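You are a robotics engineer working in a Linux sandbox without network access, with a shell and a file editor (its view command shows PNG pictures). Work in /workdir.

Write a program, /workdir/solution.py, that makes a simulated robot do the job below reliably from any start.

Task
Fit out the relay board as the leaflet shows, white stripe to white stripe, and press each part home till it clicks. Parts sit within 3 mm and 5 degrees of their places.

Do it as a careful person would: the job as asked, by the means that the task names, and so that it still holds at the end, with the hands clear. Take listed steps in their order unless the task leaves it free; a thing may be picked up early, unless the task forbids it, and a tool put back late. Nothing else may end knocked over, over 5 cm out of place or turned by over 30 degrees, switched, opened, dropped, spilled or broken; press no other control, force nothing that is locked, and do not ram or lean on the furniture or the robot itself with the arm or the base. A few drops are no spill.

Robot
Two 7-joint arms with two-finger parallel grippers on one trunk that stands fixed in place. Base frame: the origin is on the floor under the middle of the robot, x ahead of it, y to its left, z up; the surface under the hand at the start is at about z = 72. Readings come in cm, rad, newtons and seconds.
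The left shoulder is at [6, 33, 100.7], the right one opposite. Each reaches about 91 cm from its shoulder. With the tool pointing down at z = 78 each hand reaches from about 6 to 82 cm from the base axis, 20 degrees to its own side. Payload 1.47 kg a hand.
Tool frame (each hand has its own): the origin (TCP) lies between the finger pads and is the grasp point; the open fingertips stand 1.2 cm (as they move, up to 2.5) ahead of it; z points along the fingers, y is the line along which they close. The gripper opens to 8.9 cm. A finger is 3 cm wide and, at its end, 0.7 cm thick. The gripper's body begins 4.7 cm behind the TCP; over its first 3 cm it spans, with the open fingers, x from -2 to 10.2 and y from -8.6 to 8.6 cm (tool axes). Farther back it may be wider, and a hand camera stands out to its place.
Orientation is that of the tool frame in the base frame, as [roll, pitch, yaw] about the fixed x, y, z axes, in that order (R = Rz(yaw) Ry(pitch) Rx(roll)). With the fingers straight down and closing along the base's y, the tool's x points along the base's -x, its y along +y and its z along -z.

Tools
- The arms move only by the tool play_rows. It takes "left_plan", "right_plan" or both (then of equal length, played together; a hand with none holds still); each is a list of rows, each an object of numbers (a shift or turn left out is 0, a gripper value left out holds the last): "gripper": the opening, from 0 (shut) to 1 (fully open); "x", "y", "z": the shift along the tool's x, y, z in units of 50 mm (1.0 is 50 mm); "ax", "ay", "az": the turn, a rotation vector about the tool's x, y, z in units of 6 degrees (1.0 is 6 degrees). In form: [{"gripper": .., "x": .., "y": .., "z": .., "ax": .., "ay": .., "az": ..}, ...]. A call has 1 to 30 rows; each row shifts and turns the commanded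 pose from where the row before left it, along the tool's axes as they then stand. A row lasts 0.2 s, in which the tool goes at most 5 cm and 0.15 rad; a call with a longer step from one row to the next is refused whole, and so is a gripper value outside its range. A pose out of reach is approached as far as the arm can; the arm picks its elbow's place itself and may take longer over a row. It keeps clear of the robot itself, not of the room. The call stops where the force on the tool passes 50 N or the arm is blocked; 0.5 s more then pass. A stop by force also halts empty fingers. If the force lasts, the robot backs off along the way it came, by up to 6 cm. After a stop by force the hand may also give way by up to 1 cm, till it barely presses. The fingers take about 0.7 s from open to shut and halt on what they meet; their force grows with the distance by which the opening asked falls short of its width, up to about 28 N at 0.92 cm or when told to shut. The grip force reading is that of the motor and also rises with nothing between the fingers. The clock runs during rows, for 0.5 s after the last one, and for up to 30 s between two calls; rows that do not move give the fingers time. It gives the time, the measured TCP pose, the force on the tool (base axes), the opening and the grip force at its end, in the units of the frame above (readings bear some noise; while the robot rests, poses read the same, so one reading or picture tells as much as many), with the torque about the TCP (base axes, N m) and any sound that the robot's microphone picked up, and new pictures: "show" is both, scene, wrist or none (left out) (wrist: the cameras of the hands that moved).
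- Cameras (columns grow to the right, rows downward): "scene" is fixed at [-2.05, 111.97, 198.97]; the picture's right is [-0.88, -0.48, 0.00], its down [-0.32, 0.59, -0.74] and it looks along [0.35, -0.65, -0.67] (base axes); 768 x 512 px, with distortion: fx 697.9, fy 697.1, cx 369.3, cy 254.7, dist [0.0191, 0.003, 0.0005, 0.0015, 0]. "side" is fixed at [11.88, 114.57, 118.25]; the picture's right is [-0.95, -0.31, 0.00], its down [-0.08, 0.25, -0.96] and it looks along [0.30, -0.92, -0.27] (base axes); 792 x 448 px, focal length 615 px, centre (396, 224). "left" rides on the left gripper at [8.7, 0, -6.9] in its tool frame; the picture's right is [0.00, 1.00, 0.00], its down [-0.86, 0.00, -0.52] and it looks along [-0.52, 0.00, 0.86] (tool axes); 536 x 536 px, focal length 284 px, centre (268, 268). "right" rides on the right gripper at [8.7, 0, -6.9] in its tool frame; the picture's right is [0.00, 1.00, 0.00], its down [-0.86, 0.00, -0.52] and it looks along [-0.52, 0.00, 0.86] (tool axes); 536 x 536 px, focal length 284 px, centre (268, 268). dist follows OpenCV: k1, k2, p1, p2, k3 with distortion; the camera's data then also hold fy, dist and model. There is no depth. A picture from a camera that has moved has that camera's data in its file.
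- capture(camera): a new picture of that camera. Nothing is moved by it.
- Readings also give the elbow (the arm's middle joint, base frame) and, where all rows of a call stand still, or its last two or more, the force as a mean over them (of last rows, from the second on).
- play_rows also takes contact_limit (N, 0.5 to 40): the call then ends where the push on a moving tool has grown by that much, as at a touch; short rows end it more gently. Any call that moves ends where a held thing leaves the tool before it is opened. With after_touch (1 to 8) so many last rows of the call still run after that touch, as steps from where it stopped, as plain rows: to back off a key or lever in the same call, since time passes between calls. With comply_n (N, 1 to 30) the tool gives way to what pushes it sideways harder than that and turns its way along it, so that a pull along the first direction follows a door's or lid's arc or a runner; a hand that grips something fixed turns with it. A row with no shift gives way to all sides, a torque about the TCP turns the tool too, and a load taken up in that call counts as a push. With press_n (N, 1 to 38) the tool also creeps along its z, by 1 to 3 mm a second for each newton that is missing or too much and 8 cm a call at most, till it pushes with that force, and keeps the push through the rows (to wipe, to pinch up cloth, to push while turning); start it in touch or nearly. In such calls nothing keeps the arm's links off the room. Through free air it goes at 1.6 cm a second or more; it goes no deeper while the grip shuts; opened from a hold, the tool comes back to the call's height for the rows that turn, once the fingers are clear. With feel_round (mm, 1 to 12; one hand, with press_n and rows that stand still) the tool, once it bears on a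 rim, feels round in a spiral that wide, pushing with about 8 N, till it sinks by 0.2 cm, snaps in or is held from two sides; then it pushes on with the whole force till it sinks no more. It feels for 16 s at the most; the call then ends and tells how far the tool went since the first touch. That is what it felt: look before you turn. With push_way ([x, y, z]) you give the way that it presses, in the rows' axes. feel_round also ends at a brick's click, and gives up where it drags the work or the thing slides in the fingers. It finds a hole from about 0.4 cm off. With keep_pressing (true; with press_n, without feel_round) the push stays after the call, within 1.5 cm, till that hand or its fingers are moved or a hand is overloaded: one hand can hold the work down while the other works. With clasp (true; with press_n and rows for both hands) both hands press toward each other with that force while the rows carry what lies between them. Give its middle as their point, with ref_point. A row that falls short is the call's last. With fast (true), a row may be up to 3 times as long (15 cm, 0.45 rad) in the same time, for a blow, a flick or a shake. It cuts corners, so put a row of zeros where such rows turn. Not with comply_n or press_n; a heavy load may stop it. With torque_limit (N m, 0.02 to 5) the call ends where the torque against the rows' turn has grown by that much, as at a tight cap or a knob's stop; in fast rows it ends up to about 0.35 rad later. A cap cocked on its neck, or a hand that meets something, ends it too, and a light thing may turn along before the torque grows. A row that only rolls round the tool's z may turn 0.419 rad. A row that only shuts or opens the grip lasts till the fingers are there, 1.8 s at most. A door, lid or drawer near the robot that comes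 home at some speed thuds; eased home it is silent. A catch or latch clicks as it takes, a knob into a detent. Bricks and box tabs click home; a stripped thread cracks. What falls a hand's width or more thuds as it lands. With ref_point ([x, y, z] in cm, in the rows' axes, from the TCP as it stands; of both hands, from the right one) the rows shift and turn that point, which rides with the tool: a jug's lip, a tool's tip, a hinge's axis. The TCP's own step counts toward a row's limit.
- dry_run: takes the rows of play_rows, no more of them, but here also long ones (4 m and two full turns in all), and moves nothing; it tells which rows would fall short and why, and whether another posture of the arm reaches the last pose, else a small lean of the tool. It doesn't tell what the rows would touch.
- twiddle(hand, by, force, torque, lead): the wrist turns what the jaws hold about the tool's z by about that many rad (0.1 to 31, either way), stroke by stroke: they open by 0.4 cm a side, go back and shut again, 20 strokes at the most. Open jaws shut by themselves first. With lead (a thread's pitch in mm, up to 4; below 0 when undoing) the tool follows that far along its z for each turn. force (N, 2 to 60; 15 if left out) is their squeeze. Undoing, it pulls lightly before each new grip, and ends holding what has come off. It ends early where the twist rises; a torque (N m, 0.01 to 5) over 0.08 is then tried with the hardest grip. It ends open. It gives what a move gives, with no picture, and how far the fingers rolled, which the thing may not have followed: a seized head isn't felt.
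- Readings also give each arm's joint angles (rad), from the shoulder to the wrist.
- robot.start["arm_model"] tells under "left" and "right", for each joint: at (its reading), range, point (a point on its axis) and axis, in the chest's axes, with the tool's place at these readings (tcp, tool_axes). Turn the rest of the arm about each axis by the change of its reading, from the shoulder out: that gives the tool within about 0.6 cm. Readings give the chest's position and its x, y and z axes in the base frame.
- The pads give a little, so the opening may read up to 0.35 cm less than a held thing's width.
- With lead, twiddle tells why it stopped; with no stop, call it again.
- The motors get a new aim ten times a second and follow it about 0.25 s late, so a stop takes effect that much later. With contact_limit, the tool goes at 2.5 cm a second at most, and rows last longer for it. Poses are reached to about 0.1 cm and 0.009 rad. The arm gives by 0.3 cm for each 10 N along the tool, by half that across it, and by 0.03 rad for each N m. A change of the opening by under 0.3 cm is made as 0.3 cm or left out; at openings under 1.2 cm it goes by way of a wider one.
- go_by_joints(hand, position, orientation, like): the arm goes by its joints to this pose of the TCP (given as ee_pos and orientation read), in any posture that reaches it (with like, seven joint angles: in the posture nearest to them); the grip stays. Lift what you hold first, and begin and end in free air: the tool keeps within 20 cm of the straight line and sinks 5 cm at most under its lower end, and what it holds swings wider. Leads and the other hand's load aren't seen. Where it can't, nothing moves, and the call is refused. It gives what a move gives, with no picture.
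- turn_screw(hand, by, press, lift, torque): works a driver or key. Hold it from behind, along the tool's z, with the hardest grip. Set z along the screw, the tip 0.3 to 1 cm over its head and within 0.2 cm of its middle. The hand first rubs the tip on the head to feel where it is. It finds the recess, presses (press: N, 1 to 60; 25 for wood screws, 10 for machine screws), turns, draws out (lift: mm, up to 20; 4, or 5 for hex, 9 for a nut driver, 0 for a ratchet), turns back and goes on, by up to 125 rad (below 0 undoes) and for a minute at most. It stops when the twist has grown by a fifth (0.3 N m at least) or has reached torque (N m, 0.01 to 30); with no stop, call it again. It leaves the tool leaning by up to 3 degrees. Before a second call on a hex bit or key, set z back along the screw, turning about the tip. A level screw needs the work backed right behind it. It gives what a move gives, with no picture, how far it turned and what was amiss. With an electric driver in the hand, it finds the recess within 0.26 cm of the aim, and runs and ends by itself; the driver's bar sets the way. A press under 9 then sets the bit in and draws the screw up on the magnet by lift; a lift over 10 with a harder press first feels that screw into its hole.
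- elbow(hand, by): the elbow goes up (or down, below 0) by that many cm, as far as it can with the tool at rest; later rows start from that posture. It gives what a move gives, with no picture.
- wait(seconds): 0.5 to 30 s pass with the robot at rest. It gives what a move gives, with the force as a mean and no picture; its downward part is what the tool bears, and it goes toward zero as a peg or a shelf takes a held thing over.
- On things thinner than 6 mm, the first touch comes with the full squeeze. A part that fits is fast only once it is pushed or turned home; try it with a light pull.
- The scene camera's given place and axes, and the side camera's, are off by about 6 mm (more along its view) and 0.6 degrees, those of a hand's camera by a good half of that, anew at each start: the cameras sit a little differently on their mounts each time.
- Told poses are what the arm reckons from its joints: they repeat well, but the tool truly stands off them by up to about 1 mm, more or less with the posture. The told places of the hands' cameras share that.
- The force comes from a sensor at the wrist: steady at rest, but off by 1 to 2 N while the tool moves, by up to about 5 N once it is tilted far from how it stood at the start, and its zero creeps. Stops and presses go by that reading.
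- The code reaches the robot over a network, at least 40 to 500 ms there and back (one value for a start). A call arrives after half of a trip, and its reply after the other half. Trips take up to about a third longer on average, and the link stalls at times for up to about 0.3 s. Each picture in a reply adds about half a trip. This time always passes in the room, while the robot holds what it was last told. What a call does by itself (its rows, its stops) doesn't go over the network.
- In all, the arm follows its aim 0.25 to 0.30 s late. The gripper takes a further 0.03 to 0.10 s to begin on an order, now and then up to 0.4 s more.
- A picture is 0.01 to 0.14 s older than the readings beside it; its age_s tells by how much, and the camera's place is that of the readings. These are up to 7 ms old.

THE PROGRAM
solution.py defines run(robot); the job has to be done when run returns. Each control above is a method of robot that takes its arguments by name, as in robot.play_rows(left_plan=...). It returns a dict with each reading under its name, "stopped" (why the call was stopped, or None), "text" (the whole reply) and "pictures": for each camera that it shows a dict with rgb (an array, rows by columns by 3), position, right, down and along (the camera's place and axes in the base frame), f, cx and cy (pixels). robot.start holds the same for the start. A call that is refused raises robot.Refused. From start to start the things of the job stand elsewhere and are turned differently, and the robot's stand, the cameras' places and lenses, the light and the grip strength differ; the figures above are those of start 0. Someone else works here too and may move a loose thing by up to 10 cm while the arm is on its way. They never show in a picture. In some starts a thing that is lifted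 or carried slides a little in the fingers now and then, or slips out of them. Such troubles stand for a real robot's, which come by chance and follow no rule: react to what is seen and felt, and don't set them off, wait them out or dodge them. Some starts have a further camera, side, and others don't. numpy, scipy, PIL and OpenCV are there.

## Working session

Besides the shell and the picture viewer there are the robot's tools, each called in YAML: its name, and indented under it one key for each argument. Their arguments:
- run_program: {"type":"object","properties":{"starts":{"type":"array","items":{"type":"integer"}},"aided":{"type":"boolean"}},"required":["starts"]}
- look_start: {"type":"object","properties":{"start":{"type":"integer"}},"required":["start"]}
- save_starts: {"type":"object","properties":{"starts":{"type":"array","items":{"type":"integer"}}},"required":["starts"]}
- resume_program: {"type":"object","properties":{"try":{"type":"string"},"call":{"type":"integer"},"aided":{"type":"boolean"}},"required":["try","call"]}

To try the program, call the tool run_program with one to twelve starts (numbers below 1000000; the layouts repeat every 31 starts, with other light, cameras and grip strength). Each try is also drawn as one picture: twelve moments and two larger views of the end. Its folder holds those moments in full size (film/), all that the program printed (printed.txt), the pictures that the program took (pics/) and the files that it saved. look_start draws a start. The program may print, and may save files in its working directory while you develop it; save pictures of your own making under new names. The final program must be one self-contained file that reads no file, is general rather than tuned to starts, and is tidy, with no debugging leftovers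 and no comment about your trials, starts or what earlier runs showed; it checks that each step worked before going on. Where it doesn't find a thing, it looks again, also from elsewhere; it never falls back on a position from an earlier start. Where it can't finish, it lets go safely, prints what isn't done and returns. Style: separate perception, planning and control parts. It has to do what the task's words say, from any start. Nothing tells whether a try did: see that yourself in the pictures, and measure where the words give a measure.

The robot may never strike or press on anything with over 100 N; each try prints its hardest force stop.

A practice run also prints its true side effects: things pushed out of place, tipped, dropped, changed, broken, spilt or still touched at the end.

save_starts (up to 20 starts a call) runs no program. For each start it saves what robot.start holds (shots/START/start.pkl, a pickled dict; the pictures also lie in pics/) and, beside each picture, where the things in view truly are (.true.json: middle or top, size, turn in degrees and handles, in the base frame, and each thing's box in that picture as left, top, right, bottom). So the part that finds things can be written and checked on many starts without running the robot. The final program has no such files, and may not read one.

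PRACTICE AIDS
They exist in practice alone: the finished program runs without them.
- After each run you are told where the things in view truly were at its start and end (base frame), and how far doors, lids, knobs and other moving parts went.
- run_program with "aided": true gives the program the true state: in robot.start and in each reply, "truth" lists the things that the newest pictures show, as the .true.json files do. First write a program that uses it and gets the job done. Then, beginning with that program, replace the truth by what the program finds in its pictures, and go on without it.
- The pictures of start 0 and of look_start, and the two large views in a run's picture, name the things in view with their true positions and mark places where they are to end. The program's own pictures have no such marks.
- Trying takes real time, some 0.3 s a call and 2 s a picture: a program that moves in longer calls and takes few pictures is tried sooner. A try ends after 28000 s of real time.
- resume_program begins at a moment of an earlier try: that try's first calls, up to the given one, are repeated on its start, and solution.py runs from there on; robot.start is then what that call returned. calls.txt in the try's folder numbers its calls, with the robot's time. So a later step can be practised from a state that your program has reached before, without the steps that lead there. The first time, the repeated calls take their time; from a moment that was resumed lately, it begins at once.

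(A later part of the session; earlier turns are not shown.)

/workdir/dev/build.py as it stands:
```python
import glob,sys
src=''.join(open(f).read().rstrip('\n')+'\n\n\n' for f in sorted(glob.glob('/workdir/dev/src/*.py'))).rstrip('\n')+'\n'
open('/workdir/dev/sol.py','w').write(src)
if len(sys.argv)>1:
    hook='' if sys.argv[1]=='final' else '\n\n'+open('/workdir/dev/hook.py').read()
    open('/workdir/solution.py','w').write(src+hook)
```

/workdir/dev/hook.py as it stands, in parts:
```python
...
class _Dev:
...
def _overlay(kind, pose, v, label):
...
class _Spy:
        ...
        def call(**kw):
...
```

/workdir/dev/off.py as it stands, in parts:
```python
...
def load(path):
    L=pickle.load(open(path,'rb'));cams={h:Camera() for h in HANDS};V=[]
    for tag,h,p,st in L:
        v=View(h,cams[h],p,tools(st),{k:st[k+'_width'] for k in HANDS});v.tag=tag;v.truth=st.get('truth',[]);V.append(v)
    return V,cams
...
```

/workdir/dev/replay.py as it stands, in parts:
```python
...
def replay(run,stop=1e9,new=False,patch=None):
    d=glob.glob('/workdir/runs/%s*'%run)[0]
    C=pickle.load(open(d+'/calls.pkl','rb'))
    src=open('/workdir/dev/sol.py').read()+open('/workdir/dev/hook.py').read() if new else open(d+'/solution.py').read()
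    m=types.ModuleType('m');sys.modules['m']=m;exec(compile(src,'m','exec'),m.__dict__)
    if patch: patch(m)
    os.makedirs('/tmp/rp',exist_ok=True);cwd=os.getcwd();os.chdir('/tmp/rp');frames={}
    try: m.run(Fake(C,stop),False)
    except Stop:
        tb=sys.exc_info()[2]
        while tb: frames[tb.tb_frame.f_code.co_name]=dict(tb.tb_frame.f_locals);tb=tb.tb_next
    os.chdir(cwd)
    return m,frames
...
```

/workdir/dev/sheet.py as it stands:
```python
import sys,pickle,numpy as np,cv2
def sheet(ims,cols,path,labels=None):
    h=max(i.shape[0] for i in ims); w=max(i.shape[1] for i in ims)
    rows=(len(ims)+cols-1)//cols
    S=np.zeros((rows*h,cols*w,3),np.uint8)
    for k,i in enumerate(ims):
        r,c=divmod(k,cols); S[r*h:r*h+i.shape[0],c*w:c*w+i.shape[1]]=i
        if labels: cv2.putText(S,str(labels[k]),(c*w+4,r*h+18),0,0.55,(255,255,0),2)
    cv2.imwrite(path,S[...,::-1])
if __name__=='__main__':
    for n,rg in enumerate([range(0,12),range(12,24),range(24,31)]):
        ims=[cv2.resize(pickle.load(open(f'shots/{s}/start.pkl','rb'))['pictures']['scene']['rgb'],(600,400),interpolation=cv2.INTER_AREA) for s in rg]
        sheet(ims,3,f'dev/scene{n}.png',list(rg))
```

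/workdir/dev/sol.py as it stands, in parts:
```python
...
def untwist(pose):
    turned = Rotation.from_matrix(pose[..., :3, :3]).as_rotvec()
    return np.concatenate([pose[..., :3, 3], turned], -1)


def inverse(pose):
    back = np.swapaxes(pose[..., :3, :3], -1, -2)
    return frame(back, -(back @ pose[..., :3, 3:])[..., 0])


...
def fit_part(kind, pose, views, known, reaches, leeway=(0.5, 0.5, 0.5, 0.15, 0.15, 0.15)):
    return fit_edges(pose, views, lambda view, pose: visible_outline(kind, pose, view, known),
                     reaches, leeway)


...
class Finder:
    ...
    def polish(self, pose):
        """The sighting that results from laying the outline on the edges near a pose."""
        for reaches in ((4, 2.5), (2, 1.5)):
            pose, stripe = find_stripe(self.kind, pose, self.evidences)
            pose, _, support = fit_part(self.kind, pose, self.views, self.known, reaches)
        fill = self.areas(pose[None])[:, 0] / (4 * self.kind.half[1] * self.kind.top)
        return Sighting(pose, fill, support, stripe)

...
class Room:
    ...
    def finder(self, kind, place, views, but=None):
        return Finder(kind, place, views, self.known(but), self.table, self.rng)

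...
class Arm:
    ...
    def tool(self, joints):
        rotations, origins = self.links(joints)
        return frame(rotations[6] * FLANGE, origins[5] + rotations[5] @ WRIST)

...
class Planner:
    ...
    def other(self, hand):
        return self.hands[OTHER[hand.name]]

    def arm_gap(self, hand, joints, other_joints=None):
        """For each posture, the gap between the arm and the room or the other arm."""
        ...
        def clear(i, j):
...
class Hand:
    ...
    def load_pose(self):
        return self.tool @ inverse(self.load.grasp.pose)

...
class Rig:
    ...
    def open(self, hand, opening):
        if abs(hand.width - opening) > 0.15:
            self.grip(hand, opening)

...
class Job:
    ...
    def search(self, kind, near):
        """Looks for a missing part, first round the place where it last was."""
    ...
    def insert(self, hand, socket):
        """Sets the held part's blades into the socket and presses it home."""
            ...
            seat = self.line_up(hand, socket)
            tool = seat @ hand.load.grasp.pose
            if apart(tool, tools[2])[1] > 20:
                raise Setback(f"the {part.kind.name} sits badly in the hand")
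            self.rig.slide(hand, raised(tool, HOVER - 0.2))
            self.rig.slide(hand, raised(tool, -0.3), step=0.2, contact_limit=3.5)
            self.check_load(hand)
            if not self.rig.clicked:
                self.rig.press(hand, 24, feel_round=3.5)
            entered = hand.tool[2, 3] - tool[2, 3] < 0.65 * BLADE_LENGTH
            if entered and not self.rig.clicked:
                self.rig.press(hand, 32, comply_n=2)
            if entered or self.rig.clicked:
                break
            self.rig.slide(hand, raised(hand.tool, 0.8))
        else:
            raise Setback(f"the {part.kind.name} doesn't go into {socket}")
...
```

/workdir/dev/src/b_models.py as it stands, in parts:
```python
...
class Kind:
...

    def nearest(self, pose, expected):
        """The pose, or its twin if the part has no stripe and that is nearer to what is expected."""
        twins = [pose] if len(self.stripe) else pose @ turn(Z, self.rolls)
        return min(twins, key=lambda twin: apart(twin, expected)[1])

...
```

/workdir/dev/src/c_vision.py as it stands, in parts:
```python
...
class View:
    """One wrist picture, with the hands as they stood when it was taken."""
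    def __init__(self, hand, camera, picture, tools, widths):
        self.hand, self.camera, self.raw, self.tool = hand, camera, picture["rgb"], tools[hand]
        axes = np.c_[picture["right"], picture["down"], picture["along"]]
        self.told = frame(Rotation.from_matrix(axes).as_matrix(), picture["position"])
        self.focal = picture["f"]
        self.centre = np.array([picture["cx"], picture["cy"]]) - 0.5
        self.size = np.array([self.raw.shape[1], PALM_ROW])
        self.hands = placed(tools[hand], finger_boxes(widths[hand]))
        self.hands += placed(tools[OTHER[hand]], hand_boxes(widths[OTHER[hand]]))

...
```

```bash
cd /workdir; cat > dev/summ.py <<'EOF'
import sys,re,glob
"""summ.py RUN [pattern]: insertion statistics."""
for d in sorted(glob.glob('/workdir/runs/%s*'%sys.argv[1]),key=lambda d:int(d.split('start')[-1])):
    out=[];z=None;cur=None
    for l in open(d+'/log.txt'):
        m=re.search(r'> insert (\w)\w+ (.*)',l)
        if m: out.append('| %s %s:'%(m[2].replace(' ','')[:5],m[1]))
        m=re.search(r'toolz ([\d.]+)',l)
        if m: z=float(m[1])
        m=re.search(r'play \w \[(.*?)\].*contact_limit.: 3.5',l)
        if m: out.append('%.2f'%(float(m[1].split()[2])-z)+('*' if 'snap' in l else ''))
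        m=re.search(r'play \w \[(.*?)\].*press_n',l)
        if m:
            w=re.search(r'touch: \[(.*?)\]',l)
            out.append(('f' if 'feel_round' in l else 'p')+('(%d,%d)'%tuple(round(100*float(x)) for x in w[1].split(',')[:2]) if w else '')+'%.2f'%(float(m[1].split()[2])-z)+('*' if 'snap' in l else ''))
        if '> press_top' in l: out.append('TOP')
    print(d.split('/')[-1],' '.join(out))
EOF
python dev/summ.py 016; cat > dev/lg.sh <<'EOF'
#!/bin/bash
# lg.sh RUN FROM TO : compact log
awk -v a=$2 -v b=$3 '$1>=a && $1<=b' /workdir/runs/$1/log.txt | sed 's/  */ /g; s/stopped in row [0-9]* ([a-z]* hand)//; s/cpu [0-9.]*//; s/; the command.*//' | cut -c1-175
EOF
chmod +x dev/lg.sh; grep -h "left the tool" runs/016*/log.txt | grep go_b | cut -c1-120; grep -h REFUSED runs/016*/log.txt | cut -c1-250;  dev/lg.sh 016_start1 30 100 | grep -v '^ [0-9]* [0-9.]* <'
```

```text
016_start1 | MAIN l: | MAIN l: 0.76 f(2,-1)0.02* | COIL1 r: | COIL1 l: 0.85 f(1,-3)0.09* | COIL2 r: 0.95 f(1,12)0.17* | COIL3 r: 0.85 f(3,10)0.10* | 24VIN l: 1.20 f(-1,1)0.17* | FUSE l: 0.98 f(7,9)-0.04*
016_start2 | MAIN l: 0.87 f(-3,-1)0.07* | COIL1 l: 0.83 f(-26,1)0.13* | COIL2 r: 0.75 f(1,-1)0.05* | COIL3 l: | COIL3 r: 0.77 f(4,5)-0.05* | 24VIN l: 0.19 f(-10,1)0.04* | FUSE r: 1.23 f(1,26)0.32 p-0.14* | 4700u r: 0.89 f(3,2)0.02*
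016_start3 | MAIN l: 0.91 f(7,-1)0.05* | COIL1 r: 0.95 f(2,8)0.18* | COIL2 r: 1.28 f(1,-1)0.21* | COIL3 r: 1.34 f(-8,28)0.23* | 24VIN l: 1.07 f(-8,4)0.09*
016_start15 | MAIN l: 0.76 f(-9,-4)0.36 p-0.21* | COIL1 l: 0.95 f(1,1)0.08* | COIL2 r: 1.08 f(5,10)0.29* | COIL3 r: 0.84 f(4,-1)0.09* | 24VIN r: 0.23 f(-8,-8)0.06* | FUSE r: 0.97 f(8,-2)-0.36* | 4700u r: 0.99 f(6,1)0.04*
 48  118.5       . go_b r [ 67.02 -17.06  82.41] F [-0. -1.  0.] w 0.0 dq 3.32 stopped (right hand): the held thing left
127  260.6     . go_b r [60.56  2.46 84.9 ] F [-0. -1.  0.] w 0.0 dq 0.58 stopped (right hand): the held thing left the 
216  444.7       . go_b l [57.61  1.94 84.55] F [-1. -0. -0.] w 0.0 dq 1.64 stopped (left hand): the held thing left the
 50  118.4       . go_b r [ 55.45 -33.6   81.26] F [-0.  1. -0.] w 0.0 dq 1.23 stopped (right hand): the held thing left
341  778.1     . go_b r [42.61  0.08 81.41] F [0. 0. 0.] w 0.0 dq 0.04 stopped (right hand): the held thing left the too
258  568.7       . go_b l [43.31 -4.8  81.95] F [-0.  0. -0.] w 0.0 dq 3.48 stopped (left hand): the held thing left the
153  348.0     REFUSED go_by_joints it found no way there; nothing moved
153  348.0     REFUSED go_by_joints it found no way there; nothing moved
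153  348.0     REFUSED go_by_joints it found no way there; nothing moved
 31 64.9 . go_b r [ 58.81 -29.99 99.78] F [-0. 0. -0.] w 8.88 dq 0.01 
 33 72.6 . go_b r [ 61.25 -25.57 97.84] F [ 0. 0. -0.] w 8.88 dq 0.06 
 35 75.1 . go_b r [41.28 -6.23 94.12] F [-0. 0. -0.] w 8.88 dq 0.21 
 36 75.1 anyhow red relay 3v [ 69.39 -17.91 73.4 ] fill [1.48 1.22 1.23] sup 0.70 stripe 0.00 err [-0.05 0.07 -0.01] dyaw 0 tilt 89.5 (true 90)
 36 75.1 anyhow blue relay 3v [70.11 12.59 73.56] fill [0.94 1.54 0.96] sup 0.80 stripe 0.87 err [-0.02 0.03 -0.03] dyaw 179 tilt 80.6 (true 80)
 36 75.1 anyhow blue relay 3v [ 64.01 -37.8 73.38] fill [1.16 1.05 1.55] sup 0.81 stripe 0.73 err [-0.13 0.07 -0.01] dyaw -0 tilt 90.5 (true 90)
 36 75.1 anyhow blue relay 3v [65.27 11.78 73.74] fill [0.83 0.96 0.68] sup 0.73 stripe 0.00 err [-0. -0.04 -0. ] dyaw 8 tilt 106.3 (true 106)
 36 75.1 anyhow terminal block 3v [46.34 -2.57 72.93] fill [0.81 1.09 1.03] sup 0.77 stripe 0.55 err [-0.05 0.07 0.23] dyaw 90 tilt 90.6 (true 90)
 36 75.1 anyhow fuse 3v [71. 3.11 72.83] fill [1.03 0.87 1.14] sup 0.75 stripe 1.00 err [-0.06 0.03 0.08] dyaw 90 tilt 95.3 (true 94)
 36 75.1 anyhow capacitor 3v [ 60.68 -17.28 73.44] fill [0.46 0.41 0.41] sup 0.67 stripe 0.59 err [-0.17 0.09 -0.05] dyaw 89 tilt 90.2 (true 90)
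 36 75.1 > fit red relay MAIN
 36 75.1 > pick red relay@[ 69.39 -17.91 73.4 ] 
 36 75.1 > inspect red relay@[ 69.39 -17.91 73.4 ] right
 37 98.9 . go_b r [ 69.18 -18.03 82.34] F [-0. 0. 0.] w 8.88 dq 0.02 
 39 101.9 . go_b r [ 69.28 -17.69 82.35] F [-0. 0. 0.] w 8.88 dq 0.01 
 40 101.9 near red relay 2v [ 69.4 -17.84 73.36] fill [1.29 0.89] sup 0.77 stripe 0.20 err [-0.04 0.13 -0.03] dyaw -0 tilt 90.4 (true 90)
 40 101.9 anyhow red relay 2v [ 69.4 -17.84 73.36] fill [1.28 0.89] sup 0.77 stripe 0.16 err [-0.05 0.13 -0.04] dyaw -0 tilt 90.4 (true 90)
 40 101.9 near capacitor 2v [ 60.72 -17.18 73.51] fill [0.35 0.39] sup 0.68 stripe 0.47 err [-0.14 0.18 0.01] dyaw 90 tilt 90.2 (true 90)
 41 104.9 . play r [ 69.29 -17.72 82.36] F [-0. -0. 0.] w 4.05 
 42 110.0 . go_b r [ 67.86 -17.59 81.51] F [-0. 0. -0.] w 4.05 dq 0.02 
 44 113.3 . play r [ 67.74 -17.58 75.51] F [-0. -0. 0.] w 4.05 {'contact_limit': 6} 
 45 114.4 . play r [ 67.76 -17.59 75.55] F [-0. -0. 0.] w 2.81 
 46 115.6 . play r [ 67.7 -17.69 77.08] F [-0. 0. -1.] w 2.81 {'contact_limit': 12} 
 47 116.8 . play r [ 67.74 -17.64 82.57] F [ 0. 0. -0.] w 2.81 
 47 116.8 > pass_on right 
 47 116.8 > present right 
 48 118.5 . go_b r [ 67.02 -17.06 82.41] F [-0. -1. 0.] w 0.0 dq 3.32 stopped (right hand): the held thing left the tool
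 48 118.5 > search red relay 
 49 120.0 . play r [ 66.94 -16.69 82.39] F [-0. 0. -0.] w 8.88 
 50 121.2 . go_b r [ 65.94 -17.06 94.43] F [-0. 0. -0.] w 8.88 dq 0.02 
 52 126.8 . go_b r [ 67.55 -18.05 94.41] F [-0. 0. -0.] w 8.88 dq 0.06 
 53 126.8 near fuse 2v [71.03 3.24 72.66] fill [1.37 1.14] sup 0.76 stripe 1.00 err [-0.04 0.15 -0.09] dyaw 89 tilt 94.8 (true 94)
 53 126.8 near capacitor 2v [ 60.68 -17.22 73.45] fill [0.4 0.5] sup 0.70 stripe 0.61 err [-0.17 0.13 -0.05] dyaw 90 tilt 89.7 (true 90)
 53 126.8 anyhow red relay 2v [ 68.45 -17.29 73.4 ] fill [1.27 1.15] sup 0.71 stripe 0.00 err [-0.09 0.11 -0. ] dyaw 3 tilt 89.7 (true 90)
 53 126.8 > pick red relay@[ 68.45 -17.29 73.4 ] 
 53 126.8 > inspect red relay@[ 68.45 -17.29 73.4 ] right
 54 131.8 . go_b r [ 68.29 -17.45 82.28] F [-0. 0. -0.] w 8.88 dq 0.01 
 56 134.8 . go_b r [ 68.38 -17.12 82.39] F [-0. 0. 0.] w 8.88 dq 0.01 
 57 134.8 near red relay 2v [ 68.48 -17.24 73.38] fill [0.87 1.12] sup 0.76 stripe 0.23 err [-0.06 0.15 -0.01] dyaw 2 tilt 90.5 (true 90)
 57 134.8 anyhow red relay 2v [ 68.48 -17.24 73.38] fill [0.87 1.14] sup 0.75 stripe 0.19 err [-0.06 0.16 -0.02] dyaw 2 tilt 90.4 (true 90)
 57 134.8 near capacitor 2v [ 60.69 -17.16 73.48] fill [0.35 0.37] sup 0.65 stripe 0.51 err [-0.16 0.2 -0.02] dyaw 90 tilt 90.3 (true 90)
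 58 137.9 . play r [ 68.35 -17.12 82.34] F [ 0. 0. -0.] w 4.0 
 59 143.3 . go_b r [ 66.95 -16.94 81.46] F [ 0. 0. -0.] w 4.0 dq 0.04 
 61 146.6 . play r [ 66.79 -16.99 75.4 ] F [-0. 0. 0.] w 4.0 {'contact_limit': 6} 
 62 147.6 . play r [ 66.8 -16.99 75.42] F [-0. 0. 0.] w 2.81 
 63 149.1 . play r [ 66.79 -17.01 76.97] F [-0. -0. -1.] w 2.81 {'contact_limit': 12} 
 64 150.3 . play r [ 66.8 -16.96 82.43] F [-0. 0. -1.] w 2.81 
 64 150.3 > pass_on right 
 64 150.3 > present right 
 65 156.2 . go_b r [44.96 -2.59 82.23] F [-0. 0. -1.] w 2.81 dq 0.03 
 66 161.4 . go_b l [45.05 6.12 88.21] F [-0. 0. -0.] w 8.88 dq 0.03 
 68 161.4 near red relay 2v [44.94 0.15 81.88] fill [ 0.66 -0.72] sup 0.67 stripe 0.83 err [0.04 0.02 0.03] dyaw -179 tilt 51.2 (true 50)
 68 161.4 load moved [0. 0.1 0.07] [-5.52 0.1 0.05] err [ 0.07 -0.01 0.09] dyaw -180 tilt 50.7 (true 50)
 69 163.3 . play l [44.99 6.2 88.21] F [-0. 0. 0.] w 4.08 
 70 166.5 . play l [44.98 2.24 83.62] F [-0. 0. 0.] w 4.08 {'contact_limit': 6} 
 71 167.6 . play l [44.96 2.23 83.6 ] F [-0. 0. -0.] w 2.81 
 72 168.6 . play r [44.98 -2.61 82.24] F [ 0. 0. -0.] w 3.81 
 73 169.7 . play r [44.92 -6.83 86.44] F [-0. 0. -1.] w 3.81 
 73 169.7 > insert left MAIN
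 74 172.1 . go_b r [ 36. -32.98 98.03] F [ 0. 0. -0.] w 3.81 dq 0.00 
 75 174.7 . go_b l [64.46 6.1 84.64] F [-0. 0. -0.] w 2.81 dq 0.01 
 75 174.7 > line_up left MAIN
 76 177.1 . play l [64.45 6.1 80.46] F [-0. 0. 0.] w 2.81 {'contact_limit': 6} 
 77 177.1 near red relay 1v [64.35 6.04 77.22] fill [0.5] sup 0.59 stripe 0.19 err [ 0.01 -0.06 -0.13] dyaw 90 tilt 6.5 (true 0)
 77 177.1 load moved [ 0.12 -0.05 -0.27] [ -7.69 0.03 179.82] err [ 0.24 -0.05 0.15] dyaw 90 tilt 4.8 (true 0)
 77 177.1 seat [64.48 6.08 75.97] moved [ 0.02 -0.02 -0.01] toolz 78.94
 78 178.5 . play l [64.46 6.1 84.71] F [-0. 0. -0.] w 2.81 
 78 178.5 > set_down left
 79 180.3 . go_b l [38.07 2.06 83.4 ] F [-0. 0. -0.] w 2.81 dq 0.03 
 80 183.7 . play l [38.17 2.02 77.62] F [-0. 0. 1.] w 2.81 {'contact_limit': 4} : the force on the tool changed by as much as was asked; the 
 81 184.7 . play l [38.17 2.02 77.62] F [-0. 0. 0.] w 3.89 
 82 185.8 . play l [38.03 2.13 83.34] F [-0. 0. 0.] w 3.89 
 82 185.8 > pick red relay@[38.05 1.97 74.65] 
 82 185.8 > inspect red relay@[38.05 1.97 74.65] left
 83 187.3 . play l [38.07 2.09 83.35] F [-0. 0. 0.] w 8.83 
 84 189.7 . go_b l [38. 1.76 83.64] F [-0. 0. 0.] w 8.83 dq 0.04 
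 86 192.7 . go_b l [37.85 2.11 83.6 ] F [-0. 0. 0.] w 8.83 dq 0.09 
 87 192.7 near red relay 2v [37.63 1.95 74.43] fill [0.68 0.74] sup 0.85 stripe 0.95 err [ 0.04 -0.05 -0.02] dyaw -90 tilt 0.5 (true 0)
 87 192.7 anyhow red relay 2v [37.63 1.95 74.43] fill [0.68 0.74] sup 0.85 stripe 0.95 err [ 0.04 -0.05 -0.02] dyaw -90 tilt 0.5 (true 0)
 88 195.0 . play l [37.85 2.11 83.61] F [-0. 0. 0.] w 4.05 
 89 196.4 . go_b l [37.59 2.04 83.08] F [-0. 0. 0.] w 4.05 dq 0.07 
 91 199.7 . play l [37.62 1.96 77.13] F [-0. 0. 1.] w 4.05 {'contact_limit': 6} 
 92 200.7 . play l [37.6 1.96 77.12] F [-0. 0. 0.] w 2.81 
 93 202.2 . play l [37.62 1.96 78.58] F [-0. 0. -0.] w 2.81 {'contact_limit': 12} 
 94 203.3 . play l [37.57 1.98 84.1 ] F [0. 1. 0.] w 2.81 
 94 203.3 > insert left MAIN
 95 205.3 . go_b l [64.43 6.17 84.64] F [-0. 0. 0.] w 2.81 dq 0.01 
 95 205.3 > line_up left MAIN
 96 207.6 . play l [64.44 6.11 80.45] F [-0. 0. 0.] w 2.81 {'contact_limit': 6} 
 97 207.6 near red relay 1v [64.37 6.07 77.59] fill [0.38] sup 0.86 stripe 0.71 err [-0.11 -0.03 -0.16] dyaw -90 tilt 1.3 (true 0)
 97 207.6 load moved [ 0.04 -0.04 -0.03] [ 0.04 -1.38 0.02] err [ 0.01 -0.03 -0.02] dyaw -90 tilt 1.3 (true 0)
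 97 207.6 seat [64.49 6.05 75.97] moved [ 0.03 -0.04 -0.02] toolz 78.69
 98 208.8 . play l [64.48 6.07 80.25] F [-0. 0. -0.] w 2.81 
 99 210.9 . play l [64.59 6.11 79.45] F [ 1. 0. -0.] w 2.81 {'contact_limit': 3.5} : the force on the tool changed by as much as was asked; the c 
100 214.4 . play l [64.58 6.13 78.71] F [-1. 1. 2.] w 2.81 {'press_n': 24, 'feel_round': 3.5} : it sank and bears again, or is held from two sides; the com the left tool went 
```

```bash
cd /workdir; cat > dev/pics.py <<'EOF'
import sys,glob,cv2,numpy as np
sys.path.insert(0,'/workdir/dev')
from sheet import sheet
"""pics.py RUN:call[:x,y,r] ..."""
ims=[];lab=[]
for a in sys.argv[1:]:
    p=a.split(':');f=glob.glob('/workdir/runs/%s/pics/%03d_*.png'%(p[0],int(p[1])))[0];im=cv2.imread(f)[...,::-1]
    if len(p)>2:
        x,y,r=map(int,p[2].split(','));im=im[max(0,y-r):y+r,max(0,x-r):x+r]
    im=cv2.resize(im,(420,420),interpolation=cv2.INTER_CUBIC);ims.append((255*(im/255.)**.75).astype(np.uint8));lab.append(p[0][3:]+':'+p[1])
sheet(ims,min(3,len(ims)),'/workdir/dev/a.png',lab)
EOF
ls runs/016_start1/pics | tail -3; ls runs/016_start3/pics | tail -40 | tr '\n' ' '; dev/lg.sh 016_start3 235 256 | grep -v '<'; dev/lg.sh 016_start2 148 160
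```

```text
412_right.png
414_right.json
414_right.png
286_right.json 286_right.png 288_right.json 288_right.png 291_right.json 291_right.png 293_right.json 293_right.png 295_right.json 295_right.png 297_right.json 297_right.png 299_right.json 299_right.png 302_right.json 302_right.png 304_right.json 304_right.png 306_right.json 306_right.png 308_right.json 308_right.png 310_right.json 310_right.png 313_right.json 313_right.png 315_right.json 315_right.png 317_right.json 317_right.png 319_right.json 319_right.png 321_right.json 321_right.png 324_right.json 324_right.png 326_right.json 326_right.png 328_right.json 328_right.png 235 596.6 . go_b r [71.06 -7.28 81.51] F [ 0. -0. 0.] w 8.88 dq 0.01 
236 596.6 near fuse 2v [71.22 -7.22 72.57] fill [1.28 1.27] sup 0.82 stripe 1.00 err [-0.11 -0.05 0.06] dyaw 90 tilt 88.1 (true 86)
236 596.6 anyhow fuse 2v [71.22 -7.22 72.57] fill [1.28 1.27] sup 0.82 stripe 1.00 err [-0.11 -0.05 0.06] dyaw 90 tilt 88.1 (true 86)
236 596.6 > pick fuse@[71.22 -7.22 72.57] 
236 596.6 > inspect fuse@[71.22 -7.22 72.57] right
237 601.8 . go_b r [71.39 -7.37 81.54] F [ 0. -0. -0.] w 8.88 dq 0.06 
239 605.7 . go_b r [71.05 -7.27 81.59] F [-0. -0. -0.] w 8.88 dq 0.01 
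240 605.7 near fuse 2v [71.24 -7.21 72.54] fill [1.26 1.25] sup 0.85 stripe 1.00 err [-0.1 -0.04 0.03] dyaw 90 tilt 88.2 (true 86)
240 605.7 anyhow fuse 2v [71.24 -7.21 72.54] fill [1.26 1.25] sup 0.85 stripe 1.00 err [-0.1 -0.04 0.03] dyaw 90 tilt 88.2 (true 86)
240 605.7 > pick fuse@[71.24 -7.21 72.54] 
240 605.7 > inspect fuse@[71.24 -7.21 72.54] right
241 610.9 . go_b r [71.35 -7.4 81.51] F [ 0. -0. -0.] w 8.88 dq 0.06 
243 615.0 . go_b r [71.02 -7.28 81.53] F [-0. -0. -0.] w 8.88 dq 0.02 
244 615.0 near fuse 2v [71.23 -7.22 72.53] fill [1.27 1.21] sup 0.85 stripe 1.00 err [-0.11 -0.05 0.01] dyaw 90 tilt 88.2 (true 86)
244 615.0 anyhow fuse 2v [71.23 -7.22 72.53] fill [1.27 1.21] sup 0.85 stripe 1.00 err [-0.11 -0.05 0.01] dyaw 90 tilt 88.2 (true 86)
244 615.0 > pick fuse@[71.23 -7.22 72.53] 
244 615.0 > inspect fuse@[71.23 -7.22 72.53] right
245 620.2 . go_b r [71.33 -7.46 81.47] F [-0. -0. -0.] w 8.88 dq 0.02 
247 624.1 . go_b r [71.05 -7.34 81.52] F [-0. -0. -0.] w 8.88 dq 0.02 
248 624.1 near fuse 2v [71.24 -7.2 72.55] fill [1.21 1.27] sup 0.83 stripe 1.00 err [-0.1 -0.04 0.03] dyaw 90 tilt 88.0 (true 86)
248 624.1 anyhow fuse 2v [71.24 -7.2 72.55] fill [1.21 1.27] sup 0.83 stripe 1.00 err [-0.1 -0.04 0.03] dyaw 90 tilt 88.0 (true 86)
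248 624.1 > fit capacitor 4700 uF
248 624.1 > pick capacitor@[ 62.97 -17.03 73.57] 
248 624.1 > inspect capacitor@[ 62.97 -17.03 73.57] right
249 630.9 . go_b r [ 63.14 -16.91 82.59] F [-0. -0. -0.] w 8.88 dq 0.02 
251 637.9 . go_b r [ 63.07 -17.21 82.53] F [-0. -0. -0.] w 8.88 dq 0.04 
252 637.9 near capacitor 2v [ 62.92 -16.99 73.51] fill [0.48 0.41] sup 0.67 stripe 0.72 err [-0.14 -0.06 0.01] dyaw 89 tilt 90.1 (true 90)
252 637.9 anyhow capacitor 2v [ 63.05 -17.11 73.69] fill [0.51 0.57] sup 0.39 stripe 0.52 err [-1.09 -0.1 0.28] dyaw -97 tilt 100.1 (true 90)
252 637.9 > pick capacitor@[ 62.92 -16.99 73.51] 
252 637.9 > inspect capacitor@[ 62.92 -16.99 73.51] right
253 646.9 . go_b r [ 63.08 -16.85 82.5 ] F [-0. -0. -0.] w 8.88 dq 0.01 
255 653.9 . go_b r [ 63.04 -17.19 82.51] F [-0. -0. -0.] w 8.88 dq 0.07 
256 653.9 near capacitor 2v [ 62.95 -16.95 73.4 ] fill [0.51 0.37] sup 0.71 stripe 0.66 err [-0.1 -0.03 -0.11] dyaw 90 tilt 89.9 (true 90)
256 653.9 anyhow capacitor 2v [ 62.95 -16.96 73.41] fill [0.51 0.37] sup 0.70 stripe 0.66 err [-0.11 -0.03 -0.09] dyaw 90 tilt 89.9 (true 90)
256 653.9 > pick capacitor@[ 62.95 -16.95 73.4 ] 
256 653.9 > inspect capacitor@[ 62.95 -16.95 73.4 ] right
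148 339.2 . play l [42.85 4.81 89.33] F [0. 1. 0.] w 4.0 
149 342.4 . play l [44.42 1.7 84.17] F [0. 2. 0.] w 4.0 {'contact_limit': 6} 
150 343.5 . play l [44.38 1.72 84.18] F [0. 1. 0.] w 2.81 
151 344.6 . play r [46.37 -3.16 82.7 ] F [1. 0. 0.] w 3.84 
152 345.7 . play r [48.85 -6.98 86.59] F [1. 0. 0.] w 3.84 
152 345.7 < pass_on left 
152 345.7 > insert left COIL 3
153 348.0 . go_b r [ 36. -33.03 97.99] F [0. 0. 0.] w 3.84 dq 0.01 
153 348.0 REFUSED go_by_joints it found no way there; nothing moved
153 348.0 < SETBACK insert there is no way to COIL 3
153 348.0 > set_down left
153 348.0 REFUSED go_by_joints it found no way there; nothing moved
153 348.0 REFUSED go_by_joints it found no way there; nothing moved
154 357.1 . go_b l [42.27 -2.02 90.93] F [ 0. 0. -0.] w 2.81 dq 0.02 
155 359.9 . go_b l [44.5 3.45 83.26] F [ 0. -0. -0.] w 2.81 dq 0.02 
156 363.3 . play l [44.56 3.49 77.69] F [ 0. -0. 0.] w 2.81 {'contact_limit': 4} : the force on the tool changed by as much as was asked; the 
157 364.4 . play l [44.45 3.44 77.65] F [ 0. -0. 0.] w 3.89 
158 365.5 . play l [44.47 3.52 83.25] F [ 0. -0. -0.] w 3.89 
158 365.5 < set_down 
158 365.5 > pick blue relay@[44.04 4.02 74.85] 
158 365.5 > inspect blue relay@[44.04 4.02 74.85] right
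159 367.9 . go_b l [35.96 33.05 98.01] F [0. 0. 0.] w 3.89 dq 0.00 
160 369.2 . play r [ 35.99 -33.03 97.99] F [ 0. -0. 0.] w 8.88 
```

```bash
cd /workdir; cat > dev/pics.py <<'EOF'
import sys,glob,cv2,pickle,functools,numpy as np
sys.path.insert(0,'/workdir/dev')
from sheet import sheet
"""pics.py RUN:call[:x,y,r] ..."""
@functools.cache
def calls(r): return [c for c in pickle.load(open('/workdir/runs/%s/calls.pkl'%r,'rb')) if not isinstance(c[2],str)]
ims=[];lab=[]
for a in sys.argv[1:]:
    p=a.split(':');im=cv2.imdecode(list(calls(p[0])[int(p[1])][2]['pictures'].values())[0]['rgb'],1)
    if len(p)>2:
        x,y,r=map(int,p[2].split(','));im=im[max(0,y-r):y+r,max(0,x-r):x+r]
    im=cv2.resize(im,(400,400),interpolation=cv2.INTER_CUBIC);ims.append((255*(im/255.)**.75).astype(np.uint8));lab.append(p[0][4:]+':'+p[1])
sheet(ims,min(3,len(ims)),'/workdir/dev/a.png',lab)
EOF
python dev/pics.py 016_start3:236:268,230,170 016_start3:250:268,230,170 016_start3:252:268,230,170 016_start1:77:268,330,100 016_start1:369:268,230,170 016_start1:67:268,280,100
```

```text
Traceback (most recent call last):
  File "/workdir/dev/pics.py", line 9, in <module>
    p=a.split(':');im=cv2.imdecode(list(calls(p[0])[int(p[1])][2]['pictures'].values())[0]['rgb'],1)
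                                   ~~~~~~~~~~~~~~~~~~~~~~~~~~~~~~~~~~~~~~~~~~~~~~~~~~~~^^^
IndexError: list index out of range
```

View /workdir/dev/a.png

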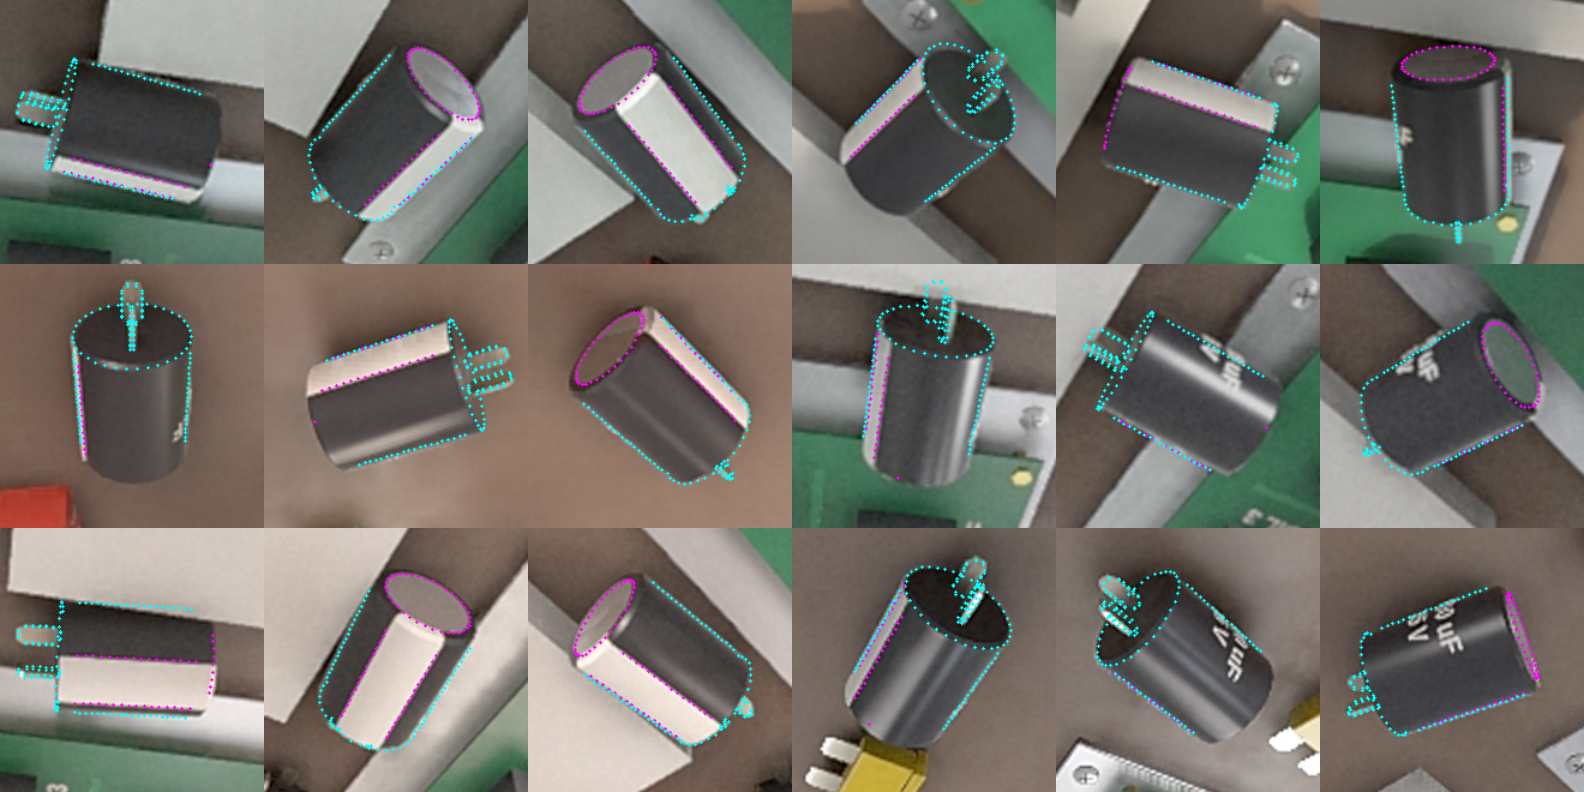

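```bash
cd /workdir; n=$(grep "anyhow capacitor" runs/016_start1/log.txt | tail -1 | awk '{print $1}'); python dev/pics.py 016_start3:236:268,230,170 016_start3:250:268,230,170 016_start3:252:268,230,170 016_start1:77:268,330,100 016_start1:$n:268,230,170 016_start1:67:268,280,100
```

```text
(no output)
```

View /workdir/dev/a.png

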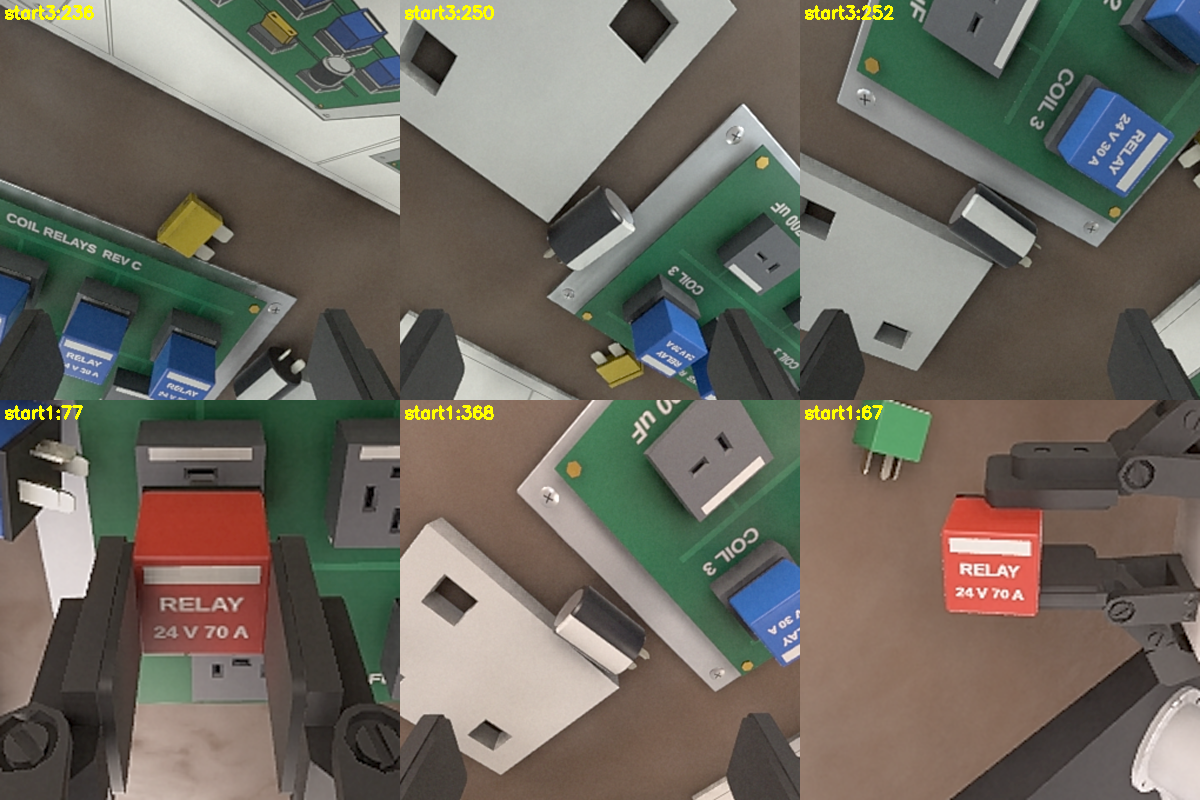

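```bash
cd /workdir/dev; cat > r1.py <<'EOF'
from replay import *
m,f=replay('016_start2',153);globals().update({k:v for k,v in m.__dict__.items() if k[:2]!='__'})
job=f['insert']['self'];P=job.planner;h=f['insert']['hand']
C=pickle.load(open('/workdir/runs/016_start2/calls.pkl','rb'))
print(h.joints,h.tool[:3,3],P.other(h).joints)
for n,k,r in C[154:159]:
    if n!='go_by_joints':continue
    js=np.linspace(h.joints,k['like'],12);t=h.arm.tool(js)
    print(np.array(k['like']),np.array(k['position']),r if isinstance(r,str) else 'ok');print('  z',t[:,2,3],'\n  gap',P.arm_gap(h,js,P.other(h).joints))
m,f=replay('016_start1',77);globals().update({k:v for k,v in m.__dict__.items() if k[:2]!='__'})
m2,f2=replay('016_start1',76)
job=f2['insert']['self'];h=f2['insert']['hand'];g=h.load.grasp;hand=f['insert']['hand'] if 'insert' in f else None
C=pickle.load(open('/workdir/runs/016_start1/calls.pkl','rb'));p=C[77][2]['pictures']['left'];p=dict(p,rgb=cv2.imdecode(p['rgb'],1))
v=m2.View('left',h.camera,p,{x.name:x.tool for x in job.hands},{x.name:x.width for x in job.hands})
m2._Dev.ims.clear();k=h.load.part.kind
m2._overlay(k,h.load_pose,v,'expected')
F=job.room.finder(k,h.load_pose[:3,3],[v],h.load.part)
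s=F.polish(h.load_pose);m2._overlay(k,s.pose,v,'polish %.2f'%s.support)
x=m2.fit_part(k,h.load_pose,[v],[],(4,2.5,2,1.5));m2._overlay(k,x.pose,v,'fit %.2f'%x.support)
x=m2.fit_part(k,h.load_pose,[v],[],(8,5,3,2,1.5));m2._overlay(k,x.pose,v,'fit8 %.2f'%x.support)
print(m2.untwist(m2.inverse(h.load_pose)@x.pose))
cv2.imwrite('a.png',cv2.resize(np.hstack(m2._Dev.ims),None,fx=1.6,fy=1.6)[...,::-1])
EOF
python r1.py
```

```text
[-0.44  0.34  1.2   2.37  1.71 -0.   -0.54] [44.38  1.71 84.17] [-0.21 -0.61  0.17  2.54  0.11  1.21  2.34]
[ 0.64  1.07 -0.    0.81 -0.19  1.04  0.72] [68.83 -9.98 84.8 ] it found no way there; nothing moved
  z [84.15 87.45 90.11 91.84 92.49 92.08 90.78 88.87 86.79 85.06 84.22 84.8 ] 
  gap [13.51 15.65 17.42 18.63 19.23 19.24 18.78 18.   17.14 16.47 16.24 15.39]
[ 0.28  0.41  0.33  1.91  0.03  1.07 -2.56] [44.74  4.   83.25] it found no way there; nothing moved
  z [84.15 85.37 86.38 87.07 87.39 87.32 86.87 86.13 85.21 84.3  83.57 83.25] 
  gap [13.51 14.22 14.88 15.44 15.86 16.09 16.13 16.   15.76 15.47 15.24 15.18]
[-0.22  0.37  0.79  2.13  0.02  0.82 -1.82] [44.52  4.52 83.25] it found no way there; nothing moved
  z [84.15 85.24 86.16 86.84 87.24 87.32 87.1  86.59 85.86 85.   84.09 83.25] 
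  gap [13.51 14.22 14.89 15.48 15.95 16.27 16.43 16.41 16.24 15.95 15.58 15.18]
[ 0.56  0.1  -0.    2.21  0.89  0.83  1.31] [42.33 -1.99 90.89] ok
  z [84.15 84.23 84.46 84.84 85.33 85.94 86.63 87.4  88.23 89.1  89.99 90.89] 
  gap [13.51 13.42 13.52 13.8  14.25 14.86 15.61 16.48 17.45 18.49 19.58 20.7 ]
[ 1.34  0.56 -0.78  1.84  0.36  1.2   2.76] [44.52  3.48 83.25] ok
  z [84.15 83.66 82.88 81.86 80.67 79.46 78.39 77.68 77.57 78.31 80.14 83.25] 
  gap [13.51 12.69 11.76 10.77  9.81  9.01  8.49  8.38  8.86 10.06 12.13 14.79]
MAIN: the right arm didn't get where it was sent: stopped (right hand): the held thing left the tool; the commanded pose is now the measured one; trying again
MAIN: the right arm didn't get where it was sent: stopped (right hand): the held thing left the tool; the commanded pose is now the measured one; trying againTraceback (most recent call last):
  File "/workdir/dev/r1.py", line 12, in <module>
    job=f2['insert']['self'];h=f2['insert']['hand'];g=h.load.grasp;hand=f['insert']['hand'] if 'insert' in f else None
        ~~^^^^^^^^^^
KeyError: 'insert'
```

View /workdir/dev/a.png

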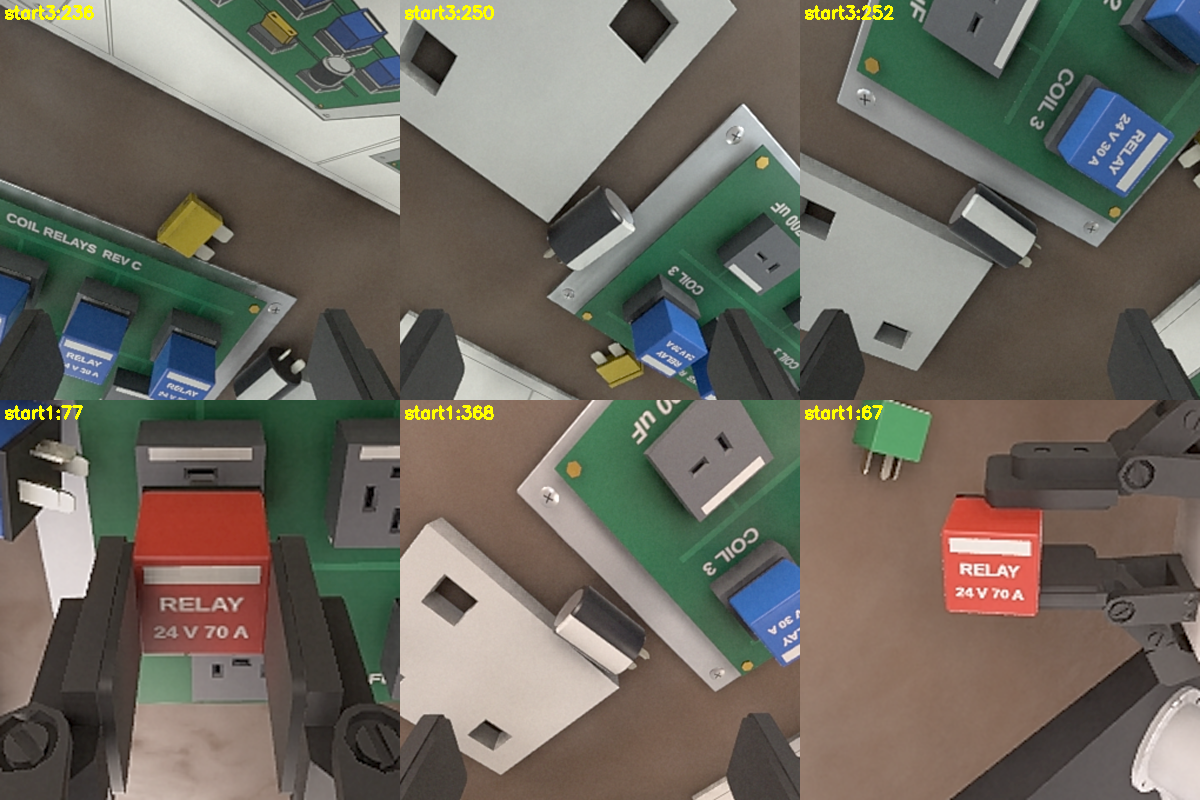

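```bash
cd /workdir/dev; tail -12 /tmp/rp/log.txt | cut -c1-200; python - <<'EOF'
import pickle
st=pickle.load(open('/workdir/shots/1/start.pkl','rb'))
print([j['range'] for j in st['arm_model']['left']['joints']] if 'joints' in st['arm_model']['left'] else st['arm_model']['left'])
EOF
```

```text
 69  154.3     . play r [ 63.02 -36.18  81.56] F [ 0. -0. -1.] w 2.81   
 69  154.3   < pick Pick(right pass slant 1 spare 1.20) cpu 2.5
 69  154.3   > pass_on right 
 69  154.3     > present right 
 70  159.5       . go_b r [44.98 -2.01 81.74] F [-1.  0.  1.] w 2.81 dq 0.04  
 71  161.6       . go_b l [45.01  6.18 88.2 ] F [-0. -0.  0.] w 8.88 dq 0.09  
 71  161.6     < present Pass(roll 0 lean 0) cpu 0.2
 73  161.6       near red relay 2v [45.03 -0.09 81.95] fill [0.14 0.43] sup 0.72 stripe 0.29 err [ 0.03 -0.07  0.06] dyaw 1 tilt 44.6 (true 45)
 73  161.6       load moved [-0.01  0.04 -0.08] [-0.16 -0.04  0.04] err [ 0.03 -0.06  0.06] dyaw 1 tilt 44.7 (true 45)
 74  163.5     . play l [44.98  6.18 88.18] F [-0. -0.  0.] w 4.08   
 75  166.6     . play l [45.01  1.84 83.91] F [-1. -0.  0.] w 4.08 {'contact_limit': 6}  
 76  167.6     . play l [45.01  1.87 83.9 ] F [-1.  0.  0.] w 2.81   
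{'at': [0.68138, -0.29601, -0.26058, 2.14466, -0.07889, 1.28369, -2.68659], 'range': [[-3.05433, 3.05433], [-2.02458, 2.05949], [-3.05433, 3.05433], [-0.05236, 3.15905], [-3.05433, 3.05433], [-1.65806, 3.10669], [-3.05433, 3.05433]], 'point': [[6.0, 33.0, 0.0], [6.0, 33.0, 0.0], [-0.64, 38.38, 28.03], [3.98, 36.38, 29.51], [35.74, 21.56, 27.24], [35.74, 21.56, 27.24], [42.57, 18.23, 17.55]], 'axis': [[0.0, 0.0, -1.0], [0.6298, 0.7767, 0.0], [0.2266, -0.1838, -0.9565], [0.4172, 0.9057, -0.0751], [-0.8622, 0.4206, 0.2824], [0.4386, 0.8987, 0.0004], [-0.0008, -0.0001, 1.0]], 'slides': [False, False, False, False, False, False, False], 'tcp': [42.59, 18.23, 2.57], 'tool_axes': [[-1.0, -0.0011, -0.0008], [-0.0011, 1.0, 0.0001], [0.0008, 0.0001, -1.0]]}
```

```bash
cd /workdir/dev; sed -i "s#d=glob.glob('/workdir/runs/%s\*'%run)\[0\]#d='/workdir/runs/'+run#" replay.py; sed -i '2,9d' r1.py; sed -i "s/^m,f=replay('016_start1',77).*//; s/;hand=f\['insert'\].*//" r1.py; python r1.py
```

```text
MAIN: the right arm didn't get where it was sent: stopped (right hand): the held thing left the tool; the commanded pose is now the measured one; trying again
[-0.03 -0.06 -0.43  0.01 -0.01  0.  ]
```

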